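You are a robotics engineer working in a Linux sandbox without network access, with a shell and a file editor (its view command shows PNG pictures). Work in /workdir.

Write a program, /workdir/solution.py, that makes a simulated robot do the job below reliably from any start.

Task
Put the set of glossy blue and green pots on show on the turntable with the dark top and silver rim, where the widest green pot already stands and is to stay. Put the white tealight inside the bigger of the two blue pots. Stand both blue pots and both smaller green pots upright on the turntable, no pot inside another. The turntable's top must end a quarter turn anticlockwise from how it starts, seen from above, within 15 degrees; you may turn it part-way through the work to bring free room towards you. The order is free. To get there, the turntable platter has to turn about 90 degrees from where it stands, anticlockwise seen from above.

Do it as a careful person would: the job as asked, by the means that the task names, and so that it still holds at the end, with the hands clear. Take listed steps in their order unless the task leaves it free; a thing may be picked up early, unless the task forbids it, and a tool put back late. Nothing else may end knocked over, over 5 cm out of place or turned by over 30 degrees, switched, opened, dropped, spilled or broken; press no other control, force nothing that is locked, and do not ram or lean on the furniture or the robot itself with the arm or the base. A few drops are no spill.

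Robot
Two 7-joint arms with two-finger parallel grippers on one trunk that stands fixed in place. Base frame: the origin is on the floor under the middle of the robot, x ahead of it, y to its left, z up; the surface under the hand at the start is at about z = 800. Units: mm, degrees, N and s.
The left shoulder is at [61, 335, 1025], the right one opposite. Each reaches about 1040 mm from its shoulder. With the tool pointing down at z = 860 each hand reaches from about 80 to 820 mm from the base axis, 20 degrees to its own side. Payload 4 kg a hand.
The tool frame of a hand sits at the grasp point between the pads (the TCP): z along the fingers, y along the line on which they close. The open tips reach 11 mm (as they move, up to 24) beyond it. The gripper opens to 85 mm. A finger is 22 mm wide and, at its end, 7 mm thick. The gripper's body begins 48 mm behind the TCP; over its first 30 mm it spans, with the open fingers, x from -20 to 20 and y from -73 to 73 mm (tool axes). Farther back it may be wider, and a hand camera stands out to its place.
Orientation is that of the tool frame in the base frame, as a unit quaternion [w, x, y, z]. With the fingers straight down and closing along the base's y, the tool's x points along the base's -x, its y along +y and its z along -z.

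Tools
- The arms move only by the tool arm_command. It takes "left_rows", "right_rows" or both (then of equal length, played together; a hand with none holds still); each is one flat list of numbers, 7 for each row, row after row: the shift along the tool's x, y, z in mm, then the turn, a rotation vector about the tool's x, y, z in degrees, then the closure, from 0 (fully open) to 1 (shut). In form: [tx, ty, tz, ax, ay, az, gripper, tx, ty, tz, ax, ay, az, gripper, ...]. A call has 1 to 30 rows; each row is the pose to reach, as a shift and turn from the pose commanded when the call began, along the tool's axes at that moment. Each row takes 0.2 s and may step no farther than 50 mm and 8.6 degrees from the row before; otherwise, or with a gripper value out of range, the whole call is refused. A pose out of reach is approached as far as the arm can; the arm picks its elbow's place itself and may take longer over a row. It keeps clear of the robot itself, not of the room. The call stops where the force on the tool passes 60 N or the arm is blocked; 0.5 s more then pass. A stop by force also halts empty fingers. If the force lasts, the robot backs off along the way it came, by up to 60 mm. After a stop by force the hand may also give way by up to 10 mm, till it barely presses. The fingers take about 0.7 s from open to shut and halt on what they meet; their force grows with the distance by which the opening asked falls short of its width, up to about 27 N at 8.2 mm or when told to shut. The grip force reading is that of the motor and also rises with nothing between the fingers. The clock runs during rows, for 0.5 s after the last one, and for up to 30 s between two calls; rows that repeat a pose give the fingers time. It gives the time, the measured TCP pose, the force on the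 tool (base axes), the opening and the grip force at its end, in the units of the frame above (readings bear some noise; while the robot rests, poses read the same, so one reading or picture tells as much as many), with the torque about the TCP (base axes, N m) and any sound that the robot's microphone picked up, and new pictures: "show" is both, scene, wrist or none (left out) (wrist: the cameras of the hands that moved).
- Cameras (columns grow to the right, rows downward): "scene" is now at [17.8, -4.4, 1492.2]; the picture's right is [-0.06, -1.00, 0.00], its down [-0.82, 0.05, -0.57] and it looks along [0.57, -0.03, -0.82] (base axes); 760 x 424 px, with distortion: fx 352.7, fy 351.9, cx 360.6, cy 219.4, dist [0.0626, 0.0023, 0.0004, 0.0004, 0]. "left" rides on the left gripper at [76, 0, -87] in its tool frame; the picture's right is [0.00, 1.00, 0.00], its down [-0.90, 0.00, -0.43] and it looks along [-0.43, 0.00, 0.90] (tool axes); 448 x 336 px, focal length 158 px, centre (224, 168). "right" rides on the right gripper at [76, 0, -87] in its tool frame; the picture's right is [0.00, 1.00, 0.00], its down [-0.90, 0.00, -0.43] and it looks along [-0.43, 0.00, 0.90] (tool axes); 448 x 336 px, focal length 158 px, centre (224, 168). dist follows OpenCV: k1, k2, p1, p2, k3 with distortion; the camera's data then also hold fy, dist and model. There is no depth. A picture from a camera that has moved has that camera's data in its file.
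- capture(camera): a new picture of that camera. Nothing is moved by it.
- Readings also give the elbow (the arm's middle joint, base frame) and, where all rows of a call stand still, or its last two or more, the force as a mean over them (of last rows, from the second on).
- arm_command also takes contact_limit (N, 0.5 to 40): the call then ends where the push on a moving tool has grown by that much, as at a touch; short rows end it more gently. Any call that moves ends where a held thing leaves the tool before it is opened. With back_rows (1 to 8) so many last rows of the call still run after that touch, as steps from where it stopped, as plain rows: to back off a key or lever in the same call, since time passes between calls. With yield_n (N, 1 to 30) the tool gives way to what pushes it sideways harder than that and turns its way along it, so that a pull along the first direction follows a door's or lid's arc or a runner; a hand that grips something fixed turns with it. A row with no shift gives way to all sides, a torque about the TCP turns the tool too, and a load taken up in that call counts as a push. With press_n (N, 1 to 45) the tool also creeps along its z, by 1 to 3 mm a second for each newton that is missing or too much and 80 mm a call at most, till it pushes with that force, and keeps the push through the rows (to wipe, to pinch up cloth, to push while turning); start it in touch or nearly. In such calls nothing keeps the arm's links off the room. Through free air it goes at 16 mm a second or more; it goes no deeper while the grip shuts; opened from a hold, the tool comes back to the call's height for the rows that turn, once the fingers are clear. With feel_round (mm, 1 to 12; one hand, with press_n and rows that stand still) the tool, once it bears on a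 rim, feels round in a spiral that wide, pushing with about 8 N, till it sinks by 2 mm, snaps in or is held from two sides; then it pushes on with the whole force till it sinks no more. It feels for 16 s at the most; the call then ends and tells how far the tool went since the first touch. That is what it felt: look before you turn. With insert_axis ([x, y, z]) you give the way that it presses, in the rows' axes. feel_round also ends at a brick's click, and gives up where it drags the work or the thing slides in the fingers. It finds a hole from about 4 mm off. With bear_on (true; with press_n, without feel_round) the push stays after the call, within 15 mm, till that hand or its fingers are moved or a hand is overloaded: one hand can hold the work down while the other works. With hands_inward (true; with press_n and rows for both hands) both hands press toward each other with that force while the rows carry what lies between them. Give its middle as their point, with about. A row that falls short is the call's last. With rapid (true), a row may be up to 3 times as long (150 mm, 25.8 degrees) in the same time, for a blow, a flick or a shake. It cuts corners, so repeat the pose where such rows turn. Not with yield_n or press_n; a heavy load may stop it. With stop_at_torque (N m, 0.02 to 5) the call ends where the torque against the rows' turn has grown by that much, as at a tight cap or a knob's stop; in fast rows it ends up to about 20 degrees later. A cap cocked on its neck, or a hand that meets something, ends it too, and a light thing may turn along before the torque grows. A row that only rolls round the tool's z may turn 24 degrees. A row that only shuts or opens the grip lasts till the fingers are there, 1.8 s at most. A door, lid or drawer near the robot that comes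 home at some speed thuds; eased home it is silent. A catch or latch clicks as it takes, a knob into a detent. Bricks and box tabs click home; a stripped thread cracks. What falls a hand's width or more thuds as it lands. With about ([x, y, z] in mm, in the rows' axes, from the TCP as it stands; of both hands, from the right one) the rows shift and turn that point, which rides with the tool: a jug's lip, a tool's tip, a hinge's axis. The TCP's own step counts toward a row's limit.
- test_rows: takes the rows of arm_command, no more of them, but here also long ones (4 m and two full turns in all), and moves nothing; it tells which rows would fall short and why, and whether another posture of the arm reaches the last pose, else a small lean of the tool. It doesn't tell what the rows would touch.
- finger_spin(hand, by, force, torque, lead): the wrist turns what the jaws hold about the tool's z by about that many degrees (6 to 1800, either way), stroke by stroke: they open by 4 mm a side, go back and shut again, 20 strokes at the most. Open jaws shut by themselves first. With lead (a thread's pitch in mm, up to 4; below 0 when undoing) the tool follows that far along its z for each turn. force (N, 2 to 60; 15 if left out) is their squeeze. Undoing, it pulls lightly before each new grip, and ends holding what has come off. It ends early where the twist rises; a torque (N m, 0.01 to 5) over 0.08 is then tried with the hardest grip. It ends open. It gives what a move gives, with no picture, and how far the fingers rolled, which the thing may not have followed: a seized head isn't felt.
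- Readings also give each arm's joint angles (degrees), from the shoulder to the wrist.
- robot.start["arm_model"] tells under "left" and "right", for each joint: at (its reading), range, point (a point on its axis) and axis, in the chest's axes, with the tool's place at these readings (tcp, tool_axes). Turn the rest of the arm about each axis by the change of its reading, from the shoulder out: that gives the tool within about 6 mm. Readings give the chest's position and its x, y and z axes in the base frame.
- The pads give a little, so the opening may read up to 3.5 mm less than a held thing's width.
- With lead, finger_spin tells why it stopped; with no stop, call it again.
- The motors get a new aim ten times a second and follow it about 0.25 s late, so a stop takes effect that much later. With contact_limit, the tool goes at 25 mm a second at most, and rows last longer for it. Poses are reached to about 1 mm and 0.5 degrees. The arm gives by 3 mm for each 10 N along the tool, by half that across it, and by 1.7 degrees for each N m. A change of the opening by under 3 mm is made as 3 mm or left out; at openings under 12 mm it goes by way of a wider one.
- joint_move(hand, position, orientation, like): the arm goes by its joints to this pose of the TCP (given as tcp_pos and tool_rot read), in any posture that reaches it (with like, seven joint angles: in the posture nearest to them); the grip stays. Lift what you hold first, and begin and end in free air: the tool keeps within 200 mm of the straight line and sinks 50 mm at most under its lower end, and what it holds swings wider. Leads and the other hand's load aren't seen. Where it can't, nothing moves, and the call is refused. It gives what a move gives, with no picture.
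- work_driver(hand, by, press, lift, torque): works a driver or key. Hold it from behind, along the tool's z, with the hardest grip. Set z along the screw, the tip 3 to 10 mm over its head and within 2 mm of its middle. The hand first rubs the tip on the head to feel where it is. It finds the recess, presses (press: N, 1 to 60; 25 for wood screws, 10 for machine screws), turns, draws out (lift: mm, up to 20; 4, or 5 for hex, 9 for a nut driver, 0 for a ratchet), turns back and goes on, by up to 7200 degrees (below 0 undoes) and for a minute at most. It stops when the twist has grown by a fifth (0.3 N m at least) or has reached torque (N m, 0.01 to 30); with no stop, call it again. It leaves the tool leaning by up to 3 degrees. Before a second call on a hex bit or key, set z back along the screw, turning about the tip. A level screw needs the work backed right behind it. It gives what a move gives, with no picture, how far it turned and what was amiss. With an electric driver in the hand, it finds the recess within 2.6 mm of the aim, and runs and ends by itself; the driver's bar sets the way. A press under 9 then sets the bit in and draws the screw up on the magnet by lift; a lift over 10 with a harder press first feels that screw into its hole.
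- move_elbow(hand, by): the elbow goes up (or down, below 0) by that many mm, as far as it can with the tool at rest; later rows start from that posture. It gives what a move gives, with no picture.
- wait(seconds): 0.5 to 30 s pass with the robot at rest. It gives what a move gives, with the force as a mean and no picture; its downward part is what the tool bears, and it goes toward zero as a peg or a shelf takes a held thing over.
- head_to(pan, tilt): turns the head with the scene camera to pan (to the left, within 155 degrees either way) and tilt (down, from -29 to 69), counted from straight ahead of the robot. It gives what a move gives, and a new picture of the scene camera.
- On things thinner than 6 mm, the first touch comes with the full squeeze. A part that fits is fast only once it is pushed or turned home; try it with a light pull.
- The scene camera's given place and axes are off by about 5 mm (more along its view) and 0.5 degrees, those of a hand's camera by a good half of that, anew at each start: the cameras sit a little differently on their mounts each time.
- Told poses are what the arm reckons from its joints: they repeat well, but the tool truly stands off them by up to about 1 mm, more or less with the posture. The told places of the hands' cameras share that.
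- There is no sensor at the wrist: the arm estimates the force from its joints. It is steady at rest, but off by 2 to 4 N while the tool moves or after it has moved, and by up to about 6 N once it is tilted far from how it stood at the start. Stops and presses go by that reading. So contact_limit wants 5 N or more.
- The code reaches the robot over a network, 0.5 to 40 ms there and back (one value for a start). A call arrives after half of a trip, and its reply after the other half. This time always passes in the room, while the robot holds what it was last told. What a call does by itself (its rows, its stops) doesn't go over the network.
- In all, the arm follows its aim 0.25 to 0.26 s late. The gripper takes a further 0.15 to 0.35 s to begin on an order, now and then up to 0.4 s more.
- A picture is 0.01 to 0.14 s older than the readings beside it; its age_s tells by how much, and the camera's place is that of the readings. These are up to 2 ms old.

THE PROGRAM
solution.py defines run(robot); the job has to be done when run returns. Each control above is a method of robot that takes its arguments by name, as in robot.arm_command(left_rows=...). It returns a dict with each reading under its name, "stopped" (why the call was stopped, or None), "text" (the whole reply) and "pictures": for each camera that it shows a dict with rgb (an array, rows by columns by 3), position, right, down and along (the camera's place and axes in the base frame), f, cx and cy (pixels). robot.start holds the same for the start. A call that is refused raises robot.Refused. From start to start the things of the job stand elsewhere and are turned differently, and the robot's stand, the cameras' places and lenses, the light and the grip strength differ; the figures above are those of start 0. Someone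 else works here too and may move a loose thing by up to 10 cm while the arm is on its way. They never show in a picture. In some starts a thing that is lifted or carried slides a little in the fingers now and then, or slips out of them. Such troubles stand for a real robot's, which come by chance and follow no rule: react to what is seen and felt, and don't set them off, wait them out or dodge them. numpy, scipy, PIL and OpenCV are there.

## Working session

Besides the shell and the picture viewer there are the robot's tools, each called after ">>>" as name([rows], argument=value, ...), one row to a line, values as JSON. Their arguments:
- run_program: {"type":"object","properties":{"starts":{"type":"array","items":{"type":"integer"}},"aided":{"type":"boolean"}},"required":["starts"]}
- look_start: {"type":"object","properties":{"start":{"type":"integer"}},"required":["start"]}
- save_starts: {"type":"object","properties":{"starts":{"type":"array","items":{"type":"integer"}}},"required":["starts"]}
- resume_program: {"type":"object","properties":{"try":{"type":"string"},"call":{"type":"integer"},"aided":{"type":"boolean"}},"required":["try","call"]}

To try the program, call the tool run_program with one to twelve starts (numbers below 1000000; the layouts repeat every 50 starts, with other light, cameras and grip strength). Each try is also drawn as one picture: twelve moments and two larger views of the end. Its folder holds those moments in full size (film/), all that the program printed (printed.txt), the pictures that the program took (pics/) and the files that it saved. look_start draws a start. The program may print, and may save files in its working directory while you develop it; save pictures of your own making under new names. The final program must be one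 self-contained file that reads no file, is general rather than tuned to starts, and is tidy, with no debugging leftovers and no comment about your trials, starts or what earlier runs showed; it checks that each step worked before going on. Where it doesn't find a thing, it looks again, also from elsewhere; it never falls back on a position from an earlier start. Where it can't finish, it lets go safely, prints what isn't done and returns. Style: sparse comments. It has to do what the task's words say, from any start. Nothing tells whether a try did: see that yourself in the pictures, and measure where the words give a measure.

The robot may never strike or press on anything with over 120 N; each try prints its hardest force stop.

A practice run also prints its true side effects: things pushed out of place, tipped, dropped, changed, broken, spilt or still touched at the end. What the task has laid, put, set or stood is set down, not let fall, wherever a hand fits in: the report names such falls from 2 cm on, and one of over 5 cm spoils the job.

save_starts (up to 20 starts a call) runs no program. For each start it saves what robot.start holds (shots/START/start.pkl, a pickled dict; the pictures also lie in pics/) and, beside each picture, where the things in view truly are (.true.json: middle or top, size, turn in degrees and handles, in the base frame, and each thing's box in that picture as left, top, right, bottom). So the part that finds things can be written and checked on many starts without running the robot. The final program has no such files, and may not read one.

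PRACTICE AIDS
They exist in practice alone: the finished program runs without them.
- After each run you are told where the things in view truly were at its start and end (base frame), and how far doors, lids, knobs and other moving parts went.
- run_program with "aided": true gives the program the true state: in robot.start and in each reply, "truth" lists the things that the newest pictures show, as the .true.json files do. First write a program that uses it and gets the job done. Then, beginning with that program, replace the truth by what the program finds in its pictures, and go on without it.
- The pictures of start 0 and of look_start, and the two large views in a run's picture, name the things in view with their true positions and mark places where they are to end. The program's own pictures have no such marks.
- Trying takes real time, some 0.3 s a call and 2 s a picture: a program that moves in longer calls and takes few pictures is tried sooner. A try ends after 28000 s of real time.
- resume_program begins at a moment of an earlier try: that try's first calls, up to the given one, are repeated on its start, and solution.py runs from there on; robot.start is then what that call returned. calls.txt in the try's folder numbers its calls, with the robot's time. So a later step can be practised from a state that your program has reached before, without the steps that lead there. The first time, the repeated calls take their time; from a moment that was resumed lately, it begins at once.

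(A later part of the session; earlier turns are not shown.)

>>> run_program(starts=[26,28,29,50,52,53,54], aided=true)

```text
start 26: the program ran to its end; ended at 303 s after 164 calls; force stops 0; side effects: none; picture: runs/021_start26/film.png
truly, at the start (base frame, mm): tealight middle [210.0, -446.0, 808.0], turned -102.0 degrees; large round pot middle [221.0, -230.0, 827.0], turned -72.0 degrees; top of the turntable top [780.0, 0.0, 925.0], turned -90.0 degrees; small round pot middle [291.0, -15.0, 821.0], turned -85.0 degrees; small round pot middle [283.0, 134.0, 821.0], turned -9.0 degrees; turntable platter middle [780.0, 0.0, 919.0], turned to -0.0 degrees (shut 0.0, open 90.0); slant-mouthed pot middle [336.0, -246.0, 818.0], turned -179.0 degrees; wooden rib middle [480.0, 118.0, 803.0], turned -20.0 degrees; rolling pin middle [435.0, -340.0, 828.0], turned -90.0 degrees; drill direction selector middle [518.0, 405.0, 932.0], slid to 4.0 (shut -4.0, open 4.0); drill clutch ring middle [563.0, 409.0, 958.0], turned to 320.4 degrees (shut 0.0, open 320.0); drill trigger middle [537.0, 404.0, 915.0], slid to -0.0 (shut 0.0, open 8.0); cordless drill middle [508.0, 399.0, 893.0], turned 10.0 degrees; drill chuck with its bit middle [600.0, 415.0, 958.0], turned to 0.0 degrees (shut 0.0, open 90.0); cut-out clay disc middle [530.0, -330.0, 809.0], turned -90.0 degrees; scrap dish middle [550.0, -330.0, 818.0], turned -90.0 degrees
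truly, at the end (base frame, mm): tealight middle [868.0, 3.0, 938.0], turned 153.0 degrees; large round pot middle [868.0, 4.0, 952.0], turned 99.0 degrees; top of the turntable top [780.0, 0.0, 925.0], turned -1.0 degrees; small round pot middle [820.0, -75.0, 946.0], turned -113.0 degrees; small round pot middle [737.0, -78.0, 946.0], turned -74.0 degrees; turntable platter middle [780.0, 0.0, 919.0], turned to 88.8 degrees (shut 0.0, open 90.0); slant-mouthed pot middle [692.0, -7.0, 943.0], turned -110.0 degrees; wheel speed dial middle [420.0, 622.0, 854.0], turned to 0.0 degrees (shut 0.0, open 240.0); water bowl middle [270.0, 680.0, 831.0], turned -90.0 degrees; bisque test tile middle [420.0, -620.0, 804.0], turned -90.0 degrees; plain leather-hard cup middle [650.0, 710.0, 997.0], turned -90.0 degrees; drill clutch ring middle [563.0, 409.0, 958.0], turned to 320.4 degrees (shut 0.0, open 320.0); water spray bottle trigger middle [380.0, -951.0, 980.0], turned to -0.0 degrees (shut 0.0, open 20.0); bisque test tile middle [420.0, -720.0, 804.0], turned -90.0 degrees; liner brush middle [283.0, -760.0, 805.0], turned -89.0 degrees; round brush middle [316.0, -760.0, 805.0], turned -86.0 degrees
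truly, parts that move: turntable platter turns from 0 (shut) to 90 (open) degrees: -0 at the start, -0.1 to 88.8 on the way, 88.8 at the end; drill direction selector slides from -4 (shut) to 4 (open) mm: 4 at the start, 4 to 4 on the way, 4 at the end; drill clutch ring turns from 0 (shut) to 320 (open) degrees: 320.4 at the start, 320.4 to 320.4 on the way, 320.4 at the end; drill trigger slides from 0 (shut) to 8 (open) mm: -0 at the start, -0 to -0 on the way, -0 at the end; drill chuck with its bit turns from 0 (shut) to 90 (open) degrees: 0 at the start, 0 to 0 on the way, 0 at the end; wheel speed dial turns from 0 (shut) to 240 (open) degrees: 0 at the start, 0 to 0 on the way, 0 at the end; water spray bottle trigger turns from 0 (shut) to 20 (open) degrees: -0 at the start, -0 to -0 on the way, -0 at the end; wheel direction switch slides from 0 (shut) to 12 (open) mm: -0 at the start, -0 to -0 on the way, -0 at the end
t303 Done; the platter has turned 90 degrees.

start 28: the program ran to its end; ended at 294 s after 160 calls; force stops 0; side effects: none; picture: runs/021_start28/film.png
truly, at the start (base frame, mm): tealight middle [280.0, -303.0, 808.0], turned 6.0 degrees; large round pot middle [379.0, -144.0, 827.0], turned 13.0 degrees; top of the turntable top [830.0, 0.0, 925.0], turned -90.0 degrees; small round pot middle [258.0, 59.0, 821.0], turned -18.0 degrees; small round pot middle [295.0, 480.0, 821.0], turned -130.0 degrees; turntable platter middle [830.0, 0.0, 919.0], turned to -0.0 degrees (shut 0.0, open 90.0); slant-mouthed pot middle [248.0, -102.0, 818.0], turned -4.0 degrees; rolling pin middle [485.0, -340.0, 828.0], turned -90.0 degrees; drill clutch ring middle [613.0, 408.0, 958.0], turned to 320.4 degrees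 (shut 0.0, open 320.0); cordless drill middle [558.0, 399.0, 893.0], turned 10.0 degrees; cut-out clay disc middle [600.0, -310.0, 809.0], turned -90.0 degrees; cut-out clay disc middle [580.0, -330.0, 809.0], turned -90.0 degrees; scrap dish middle [600.0, -330.0, 818.0], turned -90.0 degrees; cut-out clay disc middle [620.0, -330.0, 809.0], turned -90.0 degrees; cut-out clay disc middle [600.0, -350.0, 809.0], turned -90.0 degrees; wooden rib middle [530.0, 275.0, 803.0], turned -20.0 degrees
truly, at the end (base frame, mm): large round pot middle [914.0, 6.0, 952.0], turned 6.0 degrees; top of the turntable top [830.0, 0.0, 925.0], turned 0.0 degrees; small round pot middle [871.0, -74.0, 946.0], turned -32.0 degrees; small round pot middle [786.0, -76.0, 946.0], turned 163.0 degrees; turntable platter middle [830.0, 0.0, 919.0], turned to 89.5 degrees (shut 0.0, open 90.0); slant-mouthed pot middle [743.0, -5.0, 943.0], turned -143.0 degrees; wheel speed dial middle [470.0, 622.0, 854.0], turned to 0.0 degrees (shut 0.0, open 240.0); water bowl middle [320.0, 680.0, 831.0], turned -90.0 degrees; wheel direction switch middle [471.0, 788.0, 850.0], slid to -0.0 (shut 0.0, open 12.0); bisque test tile middle [470.0, -620.0, 804.0], turned -90.0 degrees; liner brush middle [333.0, -760.0, 805.0], turned -89.0 degrees; water spray bottle trigger middle [429.0, -951.0, 980.0], turned to -0.0 degrees (shut 0.0, open 20.0); mop brush middle [300.0, -760.0, 805.0], turned -92.0 degrees; round brush middle [366.0, -760.0, 805.0], turned -86.0 degrees; stirring stick middle [250.0, -760.0, 802.0], turned -92.0 degrees; bisque test tile middle [470.0, -720.0, 804.0], turned -90.0 degrees
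truly, parts that move: turntable platter turns from 0 (shut) to 90 (open) degrees: -0 at the start, -0 to 90.5 on the way, 89.5 at the end; drill clutch ring turns from 0 (shut) to 320 (open) degrees: 320.4 at the start, 320.4 to 320.4 on the way, 320.4 at the end; wheel speed dial turns from 0 (shut) to 240 (open) degrees: 0 at the start, 0 to 0 on the way, 0 at the end; wheel direction switch slides from 0 (shut) to 12 (open) mm: -0 at the start, -0 to -0 on the way, -0 at the end; drill direction selector slides from -4 (shut) to 4 (open) mm: 4 at the start, 4 to 4 on the way, 4 at the end; water spray bottle trigger turns from 0 (shut) to 20 (open) degrees: -0 at the start, -0 to -0 on the way, -0 at the end; drill chuck with its bit turns from 0 (shut) to 90 (open) degrees: 0 at the start, 0 to 0 on the way, 0 at the end; wheel power switch slides from 0 (shut) to 12 (open) mm: -0 at the start, -0 to -0 on the way, -0 at the end
t99 Looking again: the middle green pot has been moved.
t108 Looking again: the middle green pot has been moved.
t294 Done; the platter has turned 92 degrees.

start 29: the program ran to its end; ended at 273 s after 146 calls; force stops 0; side effects: none; picture: runs/021_start29/film.png
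truly, at the start (base frame, mm): tealight middle [354.0, -502.0, 808.0], turned 117.0 degrees; large round pot middle [337.0, -126.0, 827.0], turned 137.0 degrees; top of the turntable top [830.0, 0.0, 925.0], turned -90.0 degrees; small round pot middle [373.0, 10.0, 821.0], turned -77.0 degrees; small round pot middle [443.0, 194.0, 821.0], turned -94.0 degrees; turntable platter middle [830.0, 0.0, 919.0], turned to -0.0 degrees (shut 0.0, open 90.0); slant-mouthed pot middle [240.0, -11.0, 818.0], turned -63.0 degrees; rolling pin middle [485.0, -340.0, 828.0], turned -90.0 degrees; cut-out clay disc middle [580.0, -330.0, 809.0], turned -90.0 degrees; cut-out clay disc middle [600.0, -310.0, 809.0], turned -90.0 degrees; scrap dish middle [600.0, -330.0, 818.0], turned -90.0 degrees; cut-out clay disc middle [600.0, -350.0, 809.0], turned -90.0 degrees; wooden rib middle [530.0, 71.0, 803.0], turned -20.0 degrees; cut-out clay disc middle [620.0, -330.0, 809.0], turned -90.0 degrees; drill direction selector middle [568.0, 404.0, 932.0], slid to 4.0 (shut -4.0, open 4.0); drill clutch ring middle [613.0, 408.0, 958.0], turned to 320.4 degrees (shut 0.0, open 320.0)
truly, at the end (base frame, mm): tealight middle [916.0, 6.0, 938.0], turned 51.0 degrees; large round pot middle [916.0, 6.0, 952.0], turned 137.0 degrees; top of the turntable top [830.0, 0.0, 925.0], turned 1.0 degrees; small round pot middle [874.0, -74.0, 946.0], turned 59.0 degrees; small round pot middle [787.0, -77.0, 946.0], turned -127.0 degrees; turntable platter middle [830.0, 0.0, 919.0], turned to 90.7 degrees (shut 0.0, open 90.0); slant-mouthed pot middle [743.0, -4.0, 943.0], turned -177.0 degrees; bisque test tile middle [470.0, -620.0, 804.0], turned -90.0 degrees; liner brush middle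 [333.0, -760.0, 805.0], turned -89.0 degrees; water spray bottle trigger middle [429.0, -951.0, 980.0], turned to -0.0 degrees (shut 0.0, open 20.0); mop brush middle [300.0, -760.0, 805.0], turned -92.0 degrees; round brush middle [366.0, -760.0, 805.0], turned -86.0 degrees; drill direction selector middle [568.0, 404.0, 932.0], slid to 4.0 (shut -4.0, open 4.0); stirring stick middle [250.0, -760.0, 802.0], turned -92.0 degrees; bisque test tile middle [470.0, -720.0, 804.0], turned -90.0 degrees; drill clutch ring middle [613.0, 408.0, 958.0], turned to 320.4 degrees (shut 0.0, open 320.0)
truly, parts that move: turntable platter turns from 0 (shut) to 90 (open) degrees: -0 at the start, -0.2 to 90.9 on the way, 90.7 at the end; drill direction selector slides from -4 (shut) to 4 (open) mm: 4 at the start, 4 to 4 on the way, 4 at the end; drill clutch ring turns from 0 (shut) to 320 (open) degrees: 320.4 at the start, 320.4 to 320.4 on the way, 320.4 at the end; wheel speed dial turns from 0 (shut) to 240 (open) degrees: 0 at the start, 0 to 0 on the way, 0 at the end; water spray bottle trigger turns from 0 (shut) to 20 (open) degrees: -0 at the start, -0 to -0 on the way, -0 at the end; wheel direction switch slides from 0 (shut) to 12 (open) mm: -0 at the start, -0 to -0 on the way, -0 at the end; drill chuck with its bit turns from 0 (shut) to 90 (open) degrees: 0 at the start, 0 to 0 on the way, 0 at the end; drill trigger slides from 0 (shut) to 8 (open) mm: -0 at the start, -0 to -0 on the way, -0 at the end
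t272 Done; the platter has turned 92 degrees.

start 50: the program ran to its end; ended at 266 s after 146 calls; force stops 0; side effects: none; picture: runs/021_start50/film.png
truly, at the start (base frame, mm): tealight middle [299.0, -444.0, 808.0], turned -136.0 degrees; large round pot middle [296.0, -213.0, 827.0], turned -24.0 degrees; top of the turntable top [830.0, 50.0, 925.0], turned -90.0 degrees; small round pot middle [255.0, -99.0, 821.0], turned 11.0 degrees; small round pot middle [354.0, 334.0, 821.0], turned 91.0 degrees; turntable platter middle [830.0, 50.0, 919.0], turned to -0.0 degrees (shut 0.0, open 90.0); slant-mouthed pot middle [258.0, 73.0, 818.0], turned 42.0 degrees; wooden rib middle [530.0, 186.0, 803.0], turned -20.0 degrees; rolling pin middle [485.0, -290.0, 828.0], turned -90.0 degrees; drill clutch ring middle [613.0, 458.0, 958.0], turned to 320.4 degrees (shut 0.0, open 320.0); cordless drill middle [558.0, 449.0, 893.0], turned 10.0 degrees; cut-out clay disc middle [580.0, -280.0, 809.0], turned -90.0 degrees; cut-out clay disc middle [600.0, -260.0, 809.0], turned -90.0 degrees; scrap dish middle [600.0, -280.0, 818.0], turned -90.0 degrees; cut-out clay disc middle [600.0, -300.0, 809.0], turned -90.0 degrees; drill chuck with its bit middle [650.0, 465.0, 958.0], turned to 0.0 degrees (shut 0.0, open 90.0)
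truly, at the end (base frame, mm): large round pot middle [912.0, 57.0, 952.0], turned 3.0 degrees; top of the turntable top [830.0, 50.0, 925.0], turned -1.0 degrees; small round pot middle [873.0, -24.0, 946.0], turned -144.0 degrees; small round pot middle [786.0, -27.0, 946.0], turned 40.0 degrees; turntable platter middle [830.0, 50.0, 919.0], turned to 89.3 degrees (shut 0.0, open 90.0); slant-mouthed pot middle [744.0, 48.0, 943.0], turned -58.0 degrees; wheel speed dial middle [470.0, 672.0, 854.0], turned to 0.0 degrees (shut 0.0, open 240.0); water spray bottle trigger middle [429.0, -901.0, 980.0], turned to -0.0 degrees (shut 0.0, open 20.0); water bowl middle [320.0, 730.0, 831.0], turned -90.0 degrees; liner brush middle [333.0, -710.0, 805.0], turned -89.0 degrees; mop brush middle [300.0, -710.0, 805.0], turned -92.0 degrees; round brush middle [366.0, -710.0, 805.0], turned -86.0 degrees; stirring stick middle [250.0, -710.0, 802.0], turned -92.0 degrees; drill clutch ring middle [613.0, 458.0, 958.0], turned to 320.4 degrees (shut 0.0, open 320.0); bisque test tile middle [470.0, -670.0, 804.0], turned -90.0 degrees; bisque test tile middle [470.0, -570.0, 804.0], turned -90.0 degrees
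truly, parts that move: turntable platter turns from 0 (shut) to 90 (open) degrees: -0 at the start, -0 to 89.3 on the way, 89.3 at the end; drill clutch ring turns from 0 (shut) to 320 (open) degrees: 320.4 at the start, 320.4 to 320.4 on the way, 320.4 at the end; drill chuck with its bit turns from 0 (shut) to 90 (open) degrees: 0 at the start, 0 to 0 on the way, 0 at the end; wheel speed dial turns from 0 (shut) to 240 (open) degrees: 0 at the start, 0 to 0 on the way, 0 at the end; drill direction selector slides from -4 (shut) to 4 (open) mm: 4 at the start, 4 to 4 on the way, 4 at the end; water spray bottle trigger turns from 0 (shut) to 20 (open) degrees: -0 at the start, -0 to -0 on the way, -0 at the end; drill trigger slides from 0 (shut) to 8 (open) mm: -0 at the start, -0 to -0 on the way, -0 at the end; wheel direction switch slides from 0 (shut) to 12 (open) mm: -0 at the start, -0 to -0 on the way, -0 at the end
t266 Done; the platter has turned 91 degrees.

start 52: the program ran to its end; ended at 334 s after 183 calls; force stops 0; side effects: none; picture: runs/021_start52/film.png
truly, at the start (base frame, mm): tealight middle [452.0, -257.0, 808.0], turned 74.0 degrees; large round pot middle [347.0, -133.0, 827.0], turned 30.0 degrees; top of the turntable top [880.0, 0.0, 925.0], turned -90.0 degrees; small round pot middle [345.0, 9.0, 821.0], turned 3.0 degrees; small round pot middle [339.0, 265.0, 821.0], turned 14.0 degrees; turntable platter middle [880.0, 0.0, 919.0], turned to -0.0 degrees (shut 0.0, open 90.0); slant-mouthed pot middle [487.0, 80.0, 818.0], turned 3.0 degrees; wooden rib middle [468.0, 222.0, 803.0], turned -20.0 degrees; drill clutch ring middle [663.0, 408.0, 958.0], turned to 320.4 degrees (shut 0.0,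 open 320.0); drill trigger middle [637.0, 404.0, 915.0], slid to -0.0 (shut 0.0, open 8.0); cordless drill middle [608.0, 399.0, 893.0], turned 10.0 degrees; drill chuck with its bit middle [700.0, 415.0, 958.0], turned to 0.0 degrees (shut 0.0, open 90.0); rolling pin middle [535.0, -340.0, 828.0], turned -90.0 degrees
truly, at the end (base frame, mm): large round pot middle [971.0, 8.0, 952.0], turned 50.0 degrees; top of the turntable top [880.0, 0.0, 925.0], turned 1.0 degrees; small round pot middle [925.0, -75.0, 946.0], turned -25.0 degrees; small round pot middle [837.0, -80.0, 946.0], turned -22.0 degrees; turntable platter middle [880.0, 0.0, 919.0], turned to 90.9 degrees (shut 0.0, open 90.0); slant-mouthed pot middle [792.0, -8.0, 943.0], turned 11.0 degrees; water bowl middle [370.0, 680.0, 831.0], turned -90.0 degrees; wheel speed dial middle [520.0, 622.0, 854.0], turned to 0.0 degrees (shut 0.0, open 240.0); stirring stick middle [300.0, -760.0, 802.0], turned -92.0 degrees; liner brush middle [383.0, -760.0, 805.0], turned -89.0 degrees; mop brush middle [350.0, -760.0, 805.0], turned -92.0 degrees; round brush middle [416.0, -760.0, 805.0], turned -86.0 degrees; wheel direction switch middle [521.0, 788.0, 850.0], slid to -0.0 (shut 0.0, open 12.0); bisque test tile middle [520.0, -620.0, 804.0], turned -90.0 degrees; water spray bottle trigger middle [479.0, -951.0, 980.0], turned to -0.0 degrees (shut 0.0, open 20.0); sponge middle [320.0, 840.0, 816.0]
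truly, parts that move: turntable platter turns from 0 (shut) to 90 (open) degrees: -0 at the start, -1.3 to 90.9 on the way, 90.9 at the end; drill clutch ring turns from 0 (shut) to 320 (open) degrees: 320.4 at the start, 320.4 to 320.4 on the way, 320.4 at the end; drill trigger slides from 0 (shut) to 8 (open) mm: -0 at the start, -0 to -0 on the way, -0 at the end; drill chuck with its bit turns from 0 (shut) to 90 (open) degrees: 0 at the start, 0 to 0 on the way, 0 at the end; wheel speed dial turns from 0 (shut) to 240 (open) degrees: 0 at the start, 0 to 0 on the way, 0 at the end; wheel direction switch slides from 0 (shut) to 12 (open) mm: -0 at the start, -0 to -0 on the way, -0 at the end; wheel power switch slides from 0 (shut) to 12 (open) mm: -0 at the start, -0 to -0 on the way, -0 at the end; water spray bottle trigger turns from 0 (shut) to 20 (open) degrees: -0 at the start, -0 to -0 on the way, -0 at the end
t238 Looking again: something is in the way of the small green pot.
t334 Done; the platter has turned 93 degrees.

start 53: the program ran to its end; ended at 277 s after 146 calls; force stops 0; side effects: none; picture: runs/021_start53/film.png
truly, at the start (base frame, mm): tealight middle [222.0, -510.0, 808.0], turned 130.0 degrees; large round pot middle [346.0, -607.0, 827.0], turned 34.0 degrees; top of the turntable top [830.0, -50.0, 925.0], turned -90.0 degrees; small round pot middle [385.0, -22.0, 821.0], turned -20.0 degrees; small round pot middle [262.0, 95.0, 821.0], turned 34.0 degrees; turntable platter middle [830.0, -50.0, 919.0], turned to -0.0 degrees (shut 0.0, open 90.0); slant-mouthed pot middle [370.0, -299.0, 818.0], turned -140.0 degrees; rolling pin middle [485.0, -390.0, 828.0], turned -90.0 degrees;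 wooden rib middle [530.0, 0.0, 803.0], turned -20.0 degrees; drill direction selector middle [568.0, 354.0, 932.0], slid to 4.0 (shut -4.0, open 4.0); drill clutch ring middle [613.0, 358.0, 958.0], turned to 320.4 degrees (shut 0.0, open 320.0); cordless drill middle [558.0, 349.0, 893.0], turned 10.0 degrees; cut-out clay disc middle [580.0, -380.0, 809.0], turned -90.0 degrees
truly, at the end (base frame, mm): tealight middle [917.0, -46.0, 938.0], turned -166.0 degrees; large round pot middle [916.0, -45.0, 952.0], turned 156.0 degrees; top of the turntable top [830.0, -50.0, 925.0], turned -1.0 degrees; small round pot middle [872.0, -126.0, 946.0], turned 118.0 degrees; small round pot middle [786.0, -127.0, 946.0], turned -53.0 degrees; turntable platter middle [830.0, -50.0, 919.0], turned to 89.4 degrees (shut 0.0, open 90.0); slant-mouthed pot middle [743.0, -55.0, 943.0], turned -32.0 degrees; bisque test tile middle [470.0, -670.0, 804.0], turned -90.0 degrees; liner brush middle [333.0, -810.0, 805.0], turned -89.0 degrees; bisque test tile middle [470.0, -770.0, 804.0], turned -90.0 degrees; stirring stick middle [250.0, -810.0, 802.0], turned -92.0 degrees; mop brush middle [300.0, -810.0, 805.0], turned -92.0 degrees; round brush middle [366.0, -810.0, 805.0], turned -86.0 degrees; drill direction selector middle [568.0, 354.0, 932.0], slid to 4.0 (shut -4.0, open 4.0); water spray bottle trigger middle [429.0, -1001.0, 980.0], turned to -0.0 degrees (shut 0.0, open 20.0); rolling pin middle [485.0, -390.0, 828.0], turned -90.0 degrees
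truly, parts that move: turntable platter turns from 0 (shut) to 90 (open) degrees: -0 at the start, -0.3 to 89.6 on the way, 89.4 at the end; drill direction selector slides from -4 (shut) to 4 (open) mm: 4 at the start, 4 to 4 on the way, 4 at the end; drill clutch ring turns from 0 (shut) to 320 (open) degrees: 320.4 at the start, 320.4 to 320.4 on the way, 320.4 at the end; wheel speed dial turns from 0 (shut) to 240 (open) degrees: 0 at the start, 0 to 0 on the way, 0 at the end; wheel head turns from 0 (shut) to 90 (open) degrees: -0 at the start, -0 to -0 on the way, -0 at the end; wheel direction switch slides from 0 (shut) to 12 (open) mm: -0 at the start, -0 to -0 on the way, -0 at the end; wheel power switch slides from 0 (shut) to 12 (open) mm: -0 at the start, -0 to -0 on the way, -0 at the end; drill chuck with its bit turns from 0 (shut) to 90 (open) degrees: 0 at the start, 0 to 0 on the way, 0 at the end
t277 Done; the platter has turned 91 degrees.

start 54: the program ran to its end; ended at 268 s after 146 calls; force stops 0; side effects: none; picture: runs/021_start54/film.png
truly, at the start (base frame, mm): tealight middle [419.0, -232.0, 808.0], turned 119.0 degrees; large round pot middle [278.0, -310.0, 827.0], turned 84.0 degrees; top of the turntable top [830.0, 50.0, 925.0], turned -90.0 degrees; small round pot middle [395.0, 267.0, 821.0], turned 160.0 degrees; small round pot middle [425.0, -52.0, 821.0], turned 113.0 degrees; turntable platter middle [830.0, 50.0, 919.0], turned to -0.0 degrees (shut 0.0, open 90.0); slant-mouthed pot middle [274.0, 4.0, 818.0], turned -169.0 degrees; wooden rib middle [530.0, 135.0, 803.0], turned -20.0 degrees; rolling pin middle [485.0, -290.0, 828.0], turned -90.0 degrees
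truly, at the end (base frame, mm): tealight middle [916.0, 52.0, 938.0], turned 99.0 degrees; large round pot middle [916.0, 53.0, 952.0], turned 126.0 degrees; top of the turntable top [830.0, 50.0, 925.0], turned -1.0 degrees; small round pot middle [870.0, -24.0, 946.0], turned -170.0 degrees; small round pot middle [787.0, -26.0, 946.0], turned 53.0 degrees; turntable platter middle [830.0, 50.0, 919.0], turned to 88.7 degrees (shut 0.0, open 90.0); slant-mouthed pot middle [744.0, 47.0, 943.0], turned 76.0 degrees; water spray bottle trigger middle [429.0, -901.0, 980.0], turned to -0.0 degrees (shut 0.0, open 20.0); drill direction selector middle [568.0, 454.0, 932.0], slid to 4.0 (shut -4.0, open 4.0); liner brush middle [333.0, -710.0, 805.0], turned -89.0 degrees; mop brush middle [300.0, -710.0, 805.0], turned -92.0 degrees; round brush middle [366.0, -710.0, 805.0], turned -86.0 degrees; stirring stick middle [250.0, -710.0, 802.0], turned -92.0 degrees; drill clutch ring middle [613.0, 458.0, 958.0], turned to 320.4 degrees (shut 0.0, open 320.0); bisque test tile middle [470.0, -670.0, 804.0], turned -90.0 degrees; bisque test tile middle [470.0, -570.0, 804.0], turned -90.0 degrees
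truly, parts that move: turntable platter turns from 0 (shut) to 90 (open) degrees: -0 at the start, -0.2 to 89 on the way, 88.7 at the end; wheel speed dial turns from 0 (shut) to 240 (open) degrees: 0 at the start, 0 to 0 on the way, 0 at the end; drill direction selector slides from -4 (shut) to 4 (open) mm: 4 at the start, 4 to 4 on the way, 4 at the end; drill clutch ring turns from 0 (shut) to 320 (open) degrees: 320.4 at the start, 320.4 to 320.4 on the way, 320.4 at the end; drill trigger slides from 0 (shut) to 8 (open) mm: -0 at the start, -0 to -0 on the way, -0 at the end; drill chuck with its bit turns from 0 (shut) to 90 (open) degrees: 0 at the start, 0 to 0 on the way, 0 at the end; water spray bottle trigger turns from 0 (shut) to 20 (open) degrees: -0 at the start, -0 to -0 on the way, -0 at the end
t268 Done; the platter has turned 91 degrees.
```

```bash
cd /workdir && wc -l src/*.py && cat build.sh && cat src/a_base.py
```

```text
  249 src/a_base.py
  406 src/b_vision.py
  248 src/c_motion.py
  596 src/d_job.py
   13 src/y_tip.py
   77 src/z_dev.py
 1589 total
#!/bin/bash
cd /workdir; cat src/a_base.py src/b_vision.py src/c_motion.py src/d_job.py > final.py
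if [ "$1" = final ]; then cp final.py solution.py; else cat final.py src/z_dev.py > solution.py; fi
python3 -c "import ast;ast.parse(open('solution.py').read())" && wc -l solution.py
"""Puts the tealight into the big blue pot, stands the four pots on the turntable
and turns the turntable a quarter turn anticlockwise.

Units are mm and degrees. A pose is (x, y, z, heading, lean, roll): the fingers
lean from straight down towards the heading, with the hand camera on that side.
"""
import itertools
from collections import Counter, namedtuple
from contextlib import suppress
from functools import partial

import cv2
import numpy as np
from scipy import ndimage
from scipy.spatial.transform import Rotation

TABLE = 800.0
DECK = TABLE + 125.0
DECK_RADIUS = 144.5
DECK_THICKNESS = 11.0
RIM_DEPTH = 32.0
QUARTER = 90.0
UP = np.array([0.0, 0.0, 1.0])
RANDOM = np.random.default_rng(0)

Kind = namedtuple("Kind", "colour radius waist mouth height")
TEALIGHT, BIG, WIDE = "tealight", "big blue pot", "wide green pot"
KINDS = {
    TEALIGHT: Kind("white", 19.0, 13.0, 19.0, 17.0),
    BIG: Kind("blue", 37.5, 26.0, 32.0, 54.0),
    "small blue pot": Kind("blue", 27.0, 19.0, 18.5, 42.0),
    "middle green pot": Kind("green", 31.0, 19.0, 24.5, 41.0),
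    "small green pot": Kind("green", 25.0, 14.5, 16.5, 36.0),
    WIDE: Kind("green", 48.5, 30.0, 42.0, 54.0),
}
POTS = [name for name in KINDS if name not in (TEALIGHT, WIDE)]

# The big pot's mouth is oval and off its middle: Fourier series of its shape.
BIG_BELLY = (36.5, -0.6, 1.4, -1.2, -0.2)
BIG_RIM = (31.7, 4.2, 3.1, -1.3, -2.4, 0.1, -1.9)
BIG_RIM_HEIGHT = (51.3, -1.4, 1.0, 0.0, -0.6, 0.1, 0.4)
MOUTH_MIDDLE = np.array([5.0, 3.5])
MOUTH_AXIS = 120.0


class Setback(Exception):
    """A step did not work out."""


class Declined(Setback):
    """The robot refused a call; nothing has moved."""


# ---------------------------------------------------------------- geometry

def length(v):
    return np.linalg.norm(v, axis=-1)


def unit(v):
    return v / length(v)[..., None]


def square(half, step):
    return np.stack(np.meshgrid(*[np.arange(-half, half + step / 2, step)] * 2), -1).reshape(-1, 2)


def wrap(angle):
    return (angle + 180.0) % 360.0 - 180.0


def bearing(v):
    return np.degrees(np.arctan2(v[..., 1], v[..., 0]))


def towards(angle):
    a = np.radians(angle)
    return np.stack([np.cos(a), np.sin(a)], -1)


def turned(points, angle):
    c, s = towards(angle)
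    out = np.array(points, float)
    out[..., :2] = out[..., :2] @ np.array([[c, s], [-s, c]])
    return out


def at_height(xy, z):
    xy = np.asarray(xy, float)[..., :2]
    return np.concatenate([xy, np.zeros_like(xy[..., :1]) + np.asarray(z)[..., None]], -1)


def pose(position, heading, lean=0.0, roll=0.0):
    return np.stack(np.broadcast_arrays(*np.moveaxis(np.asarray(position, float), -1, 0), heading, lean, roll), -1)


def axes(poses):
    a, t, r = np.moveaxis(np.radians(poses[..., 3:]), -1, 0)
    x = np.stack([np.cos(t) * np.cos(a), np.cos(t) * np.sin(a), np.sin(t)], -1)
    y = np.stack([np.sin(a), -np.cos(a), np.zeros_like(a)], -1)
    z = np.stack([np.sin(t) * np.cos(a), np.sin(t) * np.sin(a), -np.cos(t)], -1)
    c, s = np.cos(r)[..., None], np.sin(r)[..., None]
    return np.stack([c * x + s * y, c * y - s * x, z], -1)


def shifted(start, by):
    out = np.array(start, float)
    out[..., :np.shape(by)[-1]] += by
    return out


def backed(start, distance):
    return shifted(start, -distance * axes(start)[..., 2])


def raised(start, z):
    return shifted(start, (z - start[..., 2])[..., None] * UP)


def fourier(terms, angles):
    a = np.radians(angles)
    return terms[0] + sum(terms[2 * k - 1] * np.cos(k * a) + terms[2 * k] * np.sin(k * a)
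                          for k in range(1, len(terms) // 2 + 1))


def pot_surface(name):
    """Rings of points from a pot's foot to its rim, in the pot's own frame."""
    kind, angles = KINDS[name], np.arange(0, 360, 7.5)
    belly, rim, top = kind.radius, kind.mouth, kind.height - 3.5
    if name == BIG:
        belly, rim, top = (fourier(t, angles) for t in (BIG_BELLY, BIG_RIM, BIG_RIM_HEIGHT))
    rings = [(belly * np.sqrt(1 - (t / 1.2) ** 2), kind.waist * (1 - t)) for t in np.linspace(1, 0, 7)]
    rings += [(belly + (rim - belly) * t ** 2.5, kind.waist + (top - kind.waist) * t)
              for t in np.linspace(0.2, 1, 5)]
    return np.array([at_height(towards(angles) * np.reshape(r, (-1, 1)), z) for r, z in rings])


def tip_reach(opening):
    """How far the fingertips stand out beyond the TCP."""
    return np.interp(opening, (0, 20, 38, 50, 60, 72, 85), (24, 23.5, 22, 20.3, 18.3, 15.3, 11))


def hand_parts(opening):
    """Convex pieces of the hand as (x from, x to, outline in y and z), fingers and palm first."""
    w, tip = opening / 2, tip_reach(opening)
    finger = np.array([(w, tip), (w + 8, tip), (w + 14, tip - 38), (w, tip - 38)])
    knuckle = np.array([(w - 2, tip - 38), (w + 31, tip - 41), (66 + w / 6, -88), (13, -66)])

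    def block(half, front, back):
        return np.array([(-half, front), (half, front), (half, back), (-half, back)])

    return [(-11, 11, finger), (-11, 11, finger * (-1, 1)),
            (-18, 18, knuckle), (-18, 18, knuckle * (-1, 1)),
            (-14, 14, block(28, -47, -90)),
            (-38, 38, block(38, -96, -200)), (-45, 45, block(45, -200, -330)),
            (-58, -25, block(23, -78, -120)),
            (58, 96, block(23, -78, -110)), (38, 83, block(48, -133, -162))]


def hand_points(opening):
    points = []
    for low, high, outline in hand_parts(opening):
        step = 14 if outline[0, 1] > -70 else 32
        for a, b in zip(outline, np.roll(outline, 1, 0)):
            edge = np.linspace(a, b, int(np.linalg.norm(b - a) / step) + 1, endpoint=False)
            points += [(x, y, z) for y, z in edge for x in np.linspace(low, high, int((high - low) / 32) + 2)]
    return np.array(points)


class Chain:
    """Kinematics of one arm, for many postures at once. Joint angles are in radians."""

    def __init__(self, start, side):
        model = start["arm_model"][side]
        chest, origin = np.array(start["chest axes"], float), np.array(start["chest position"], float)
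        self.zero = np.radians(model["at"])
        self.low, self.high = np.radians(model["range"]).T
        self.pivots = np.array(model["point"]) @ chest + origin
        self.hinges = unit(np.array(model["axis"]) @ chest)
        self.tcp = np.array(model["tcp"]) @ chest + origin
        self.tool = (np.array(model["tool_axes"]) @ chest).T
        self.shoulder = self.pivots[1]
        self.lengths = np.linalg.norm(np.diff([*self.pivots[1::2], self.tcp], axis=0), axis=1)

    def wrist(self, poses):
        return backed(poses, self.lengths[2])[..., :3]

    def forward(self, q):
        rot, shift = np.tile(np.eye(3), (len(q), 1, 1)), np.zeros((len(q), 3))
        pivots, hinges = [], []
        for j in range(7):
            pivots.append(rot @ self.pivots[j] + shift)
            hinges.append(rot @ self.hinges[j])
            k, d = np.cross(np.eye(3), self.hinges[j]), (q[:, j] - self.zero[j])[:, None, None]
            rot = rot @ (np.eye(3) + np.sin(d) * k + (1 - np.cos(d)) * (k @ k))
            shift = pivots[-1] - rot @ self.pivots[j]
        return rot @ self.tcp + shift, rot @ self.tool, np.stack(pivots, 1), np.stack(hinges, 1)

    def follow(self, q, poses):
        """One least-motion step towards the poses, and the miss before it."""
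        tcp, tool, pivots, hinges = self.forward(q)
        jac = np.concatenate([np.cross(hinges, tcp[:, None] - pivots) / 300, hinges], 2)
        twist = Rotation.from_matrix(axes(poses) @ tool.transpose(0, 2, 1)).as_rotvec()
        miss = np.concatenate([(poses[:, :3] - tcp) / 300, twist], 1)
        step = (jac @ np.linalg.solve(jac.transpose(0, 2, 1) @ jac + 5e-4 * np.eye(6), miss[..., None]))[..., 0]
        step *= np.minimum(1, 0.4 / (np.abs(step).max(1, keepdims=True) + 1e-9))
        return np.clip(q + step, self.low, self.high), 300 * np.linalg.norm(miss, axis=1)

    def posture(self, poses, swivel, wrist_sign):
        """Joint angles for the poses, the elbow swung by swivel from its highest place."""
        upper, fore, _ = self.lengths
        tool, wrist = axes(poses), self.wrist(poses)
        span = np.linalg.norm(wrist - self.shoulder, axis=1, keepdims=True)
        line = (wrist - self.shoulder) / span
        up = unit(UP - line * line[:, 2:])
        cos = np.clip((upper ** 2 + span ** 2 - fore ** 2) / (2 * upper * span), -1, 1)
        out = towards(swivel)[:, :1] * up + towards(swivel)[:, 1:] * np.cross(line, up)
        elbow = self.shoulder + upper * (cos * line + np.sqrt(1 - cos ** 2) * out)
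        links = [UP, unit(elbow - self.shoulder), unit(wrist - elbow), tool[..., 2]]

        def twist(j, column, wanted):
            _, now, _, hinges = self.forward(q)
            a, u = hinges[:, j], now[..., column]
            return np.arctan2((np.cross(u, wanted) * a).sum(1),
                              (u * wanted).sum(1) - (u * a).sum(1) * (wanted * a).sum(1))

        q = np.zeros((len(poses), 7))
        for k, sign in enumerate((1, 1, wrist_sign)):
            q[:, 2 * k + 1] = sign * np.pi / 2
            q[:, 2 * k] = twist(2 * k, 2, links[k + 1])
            q[:, 2 * k + 1] = sign * np.arccos(np.clip((links[k] * links[k + 1]).sum(1), -1, 1))
        q[:, 6] = twist(6, 0, tool[..., 0])
        back = np.abs(q[:, 2]) > np.radians(100)
        q[back, 0:3:2] -= np.pi * np.sign(q[back, 0:3:2])
        q[back, 1] *= -1
        for _ in range(5):
            q, miss = self.follow(q, poses)
        return q, miss

    def margin(self, q):
        """Degrees left to the nearest joint limit; a nearly straight elbow counts as one."""
        room = np.degrees(np.minimum(q - self.low, self.high - q)).min(1)
        return np.minimum(room, np.degrees(q[:, 3]) - 15)

    def spine(self, q):
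        """Points along the links, from the arm's foot to the TCP."""
        tcp, _, pivots, _ = self.forward(np.atleast_2d(q))
        knots = [pivots[:, 1] - 280 * UP, pivots[:, 1], pivots[:, 3], pivots[:, 5], tcp]
        return np.concatenate([np.linspace(a, b, 9, axis=1) for a, b in zip(knots, knots[1:])], 1)
```

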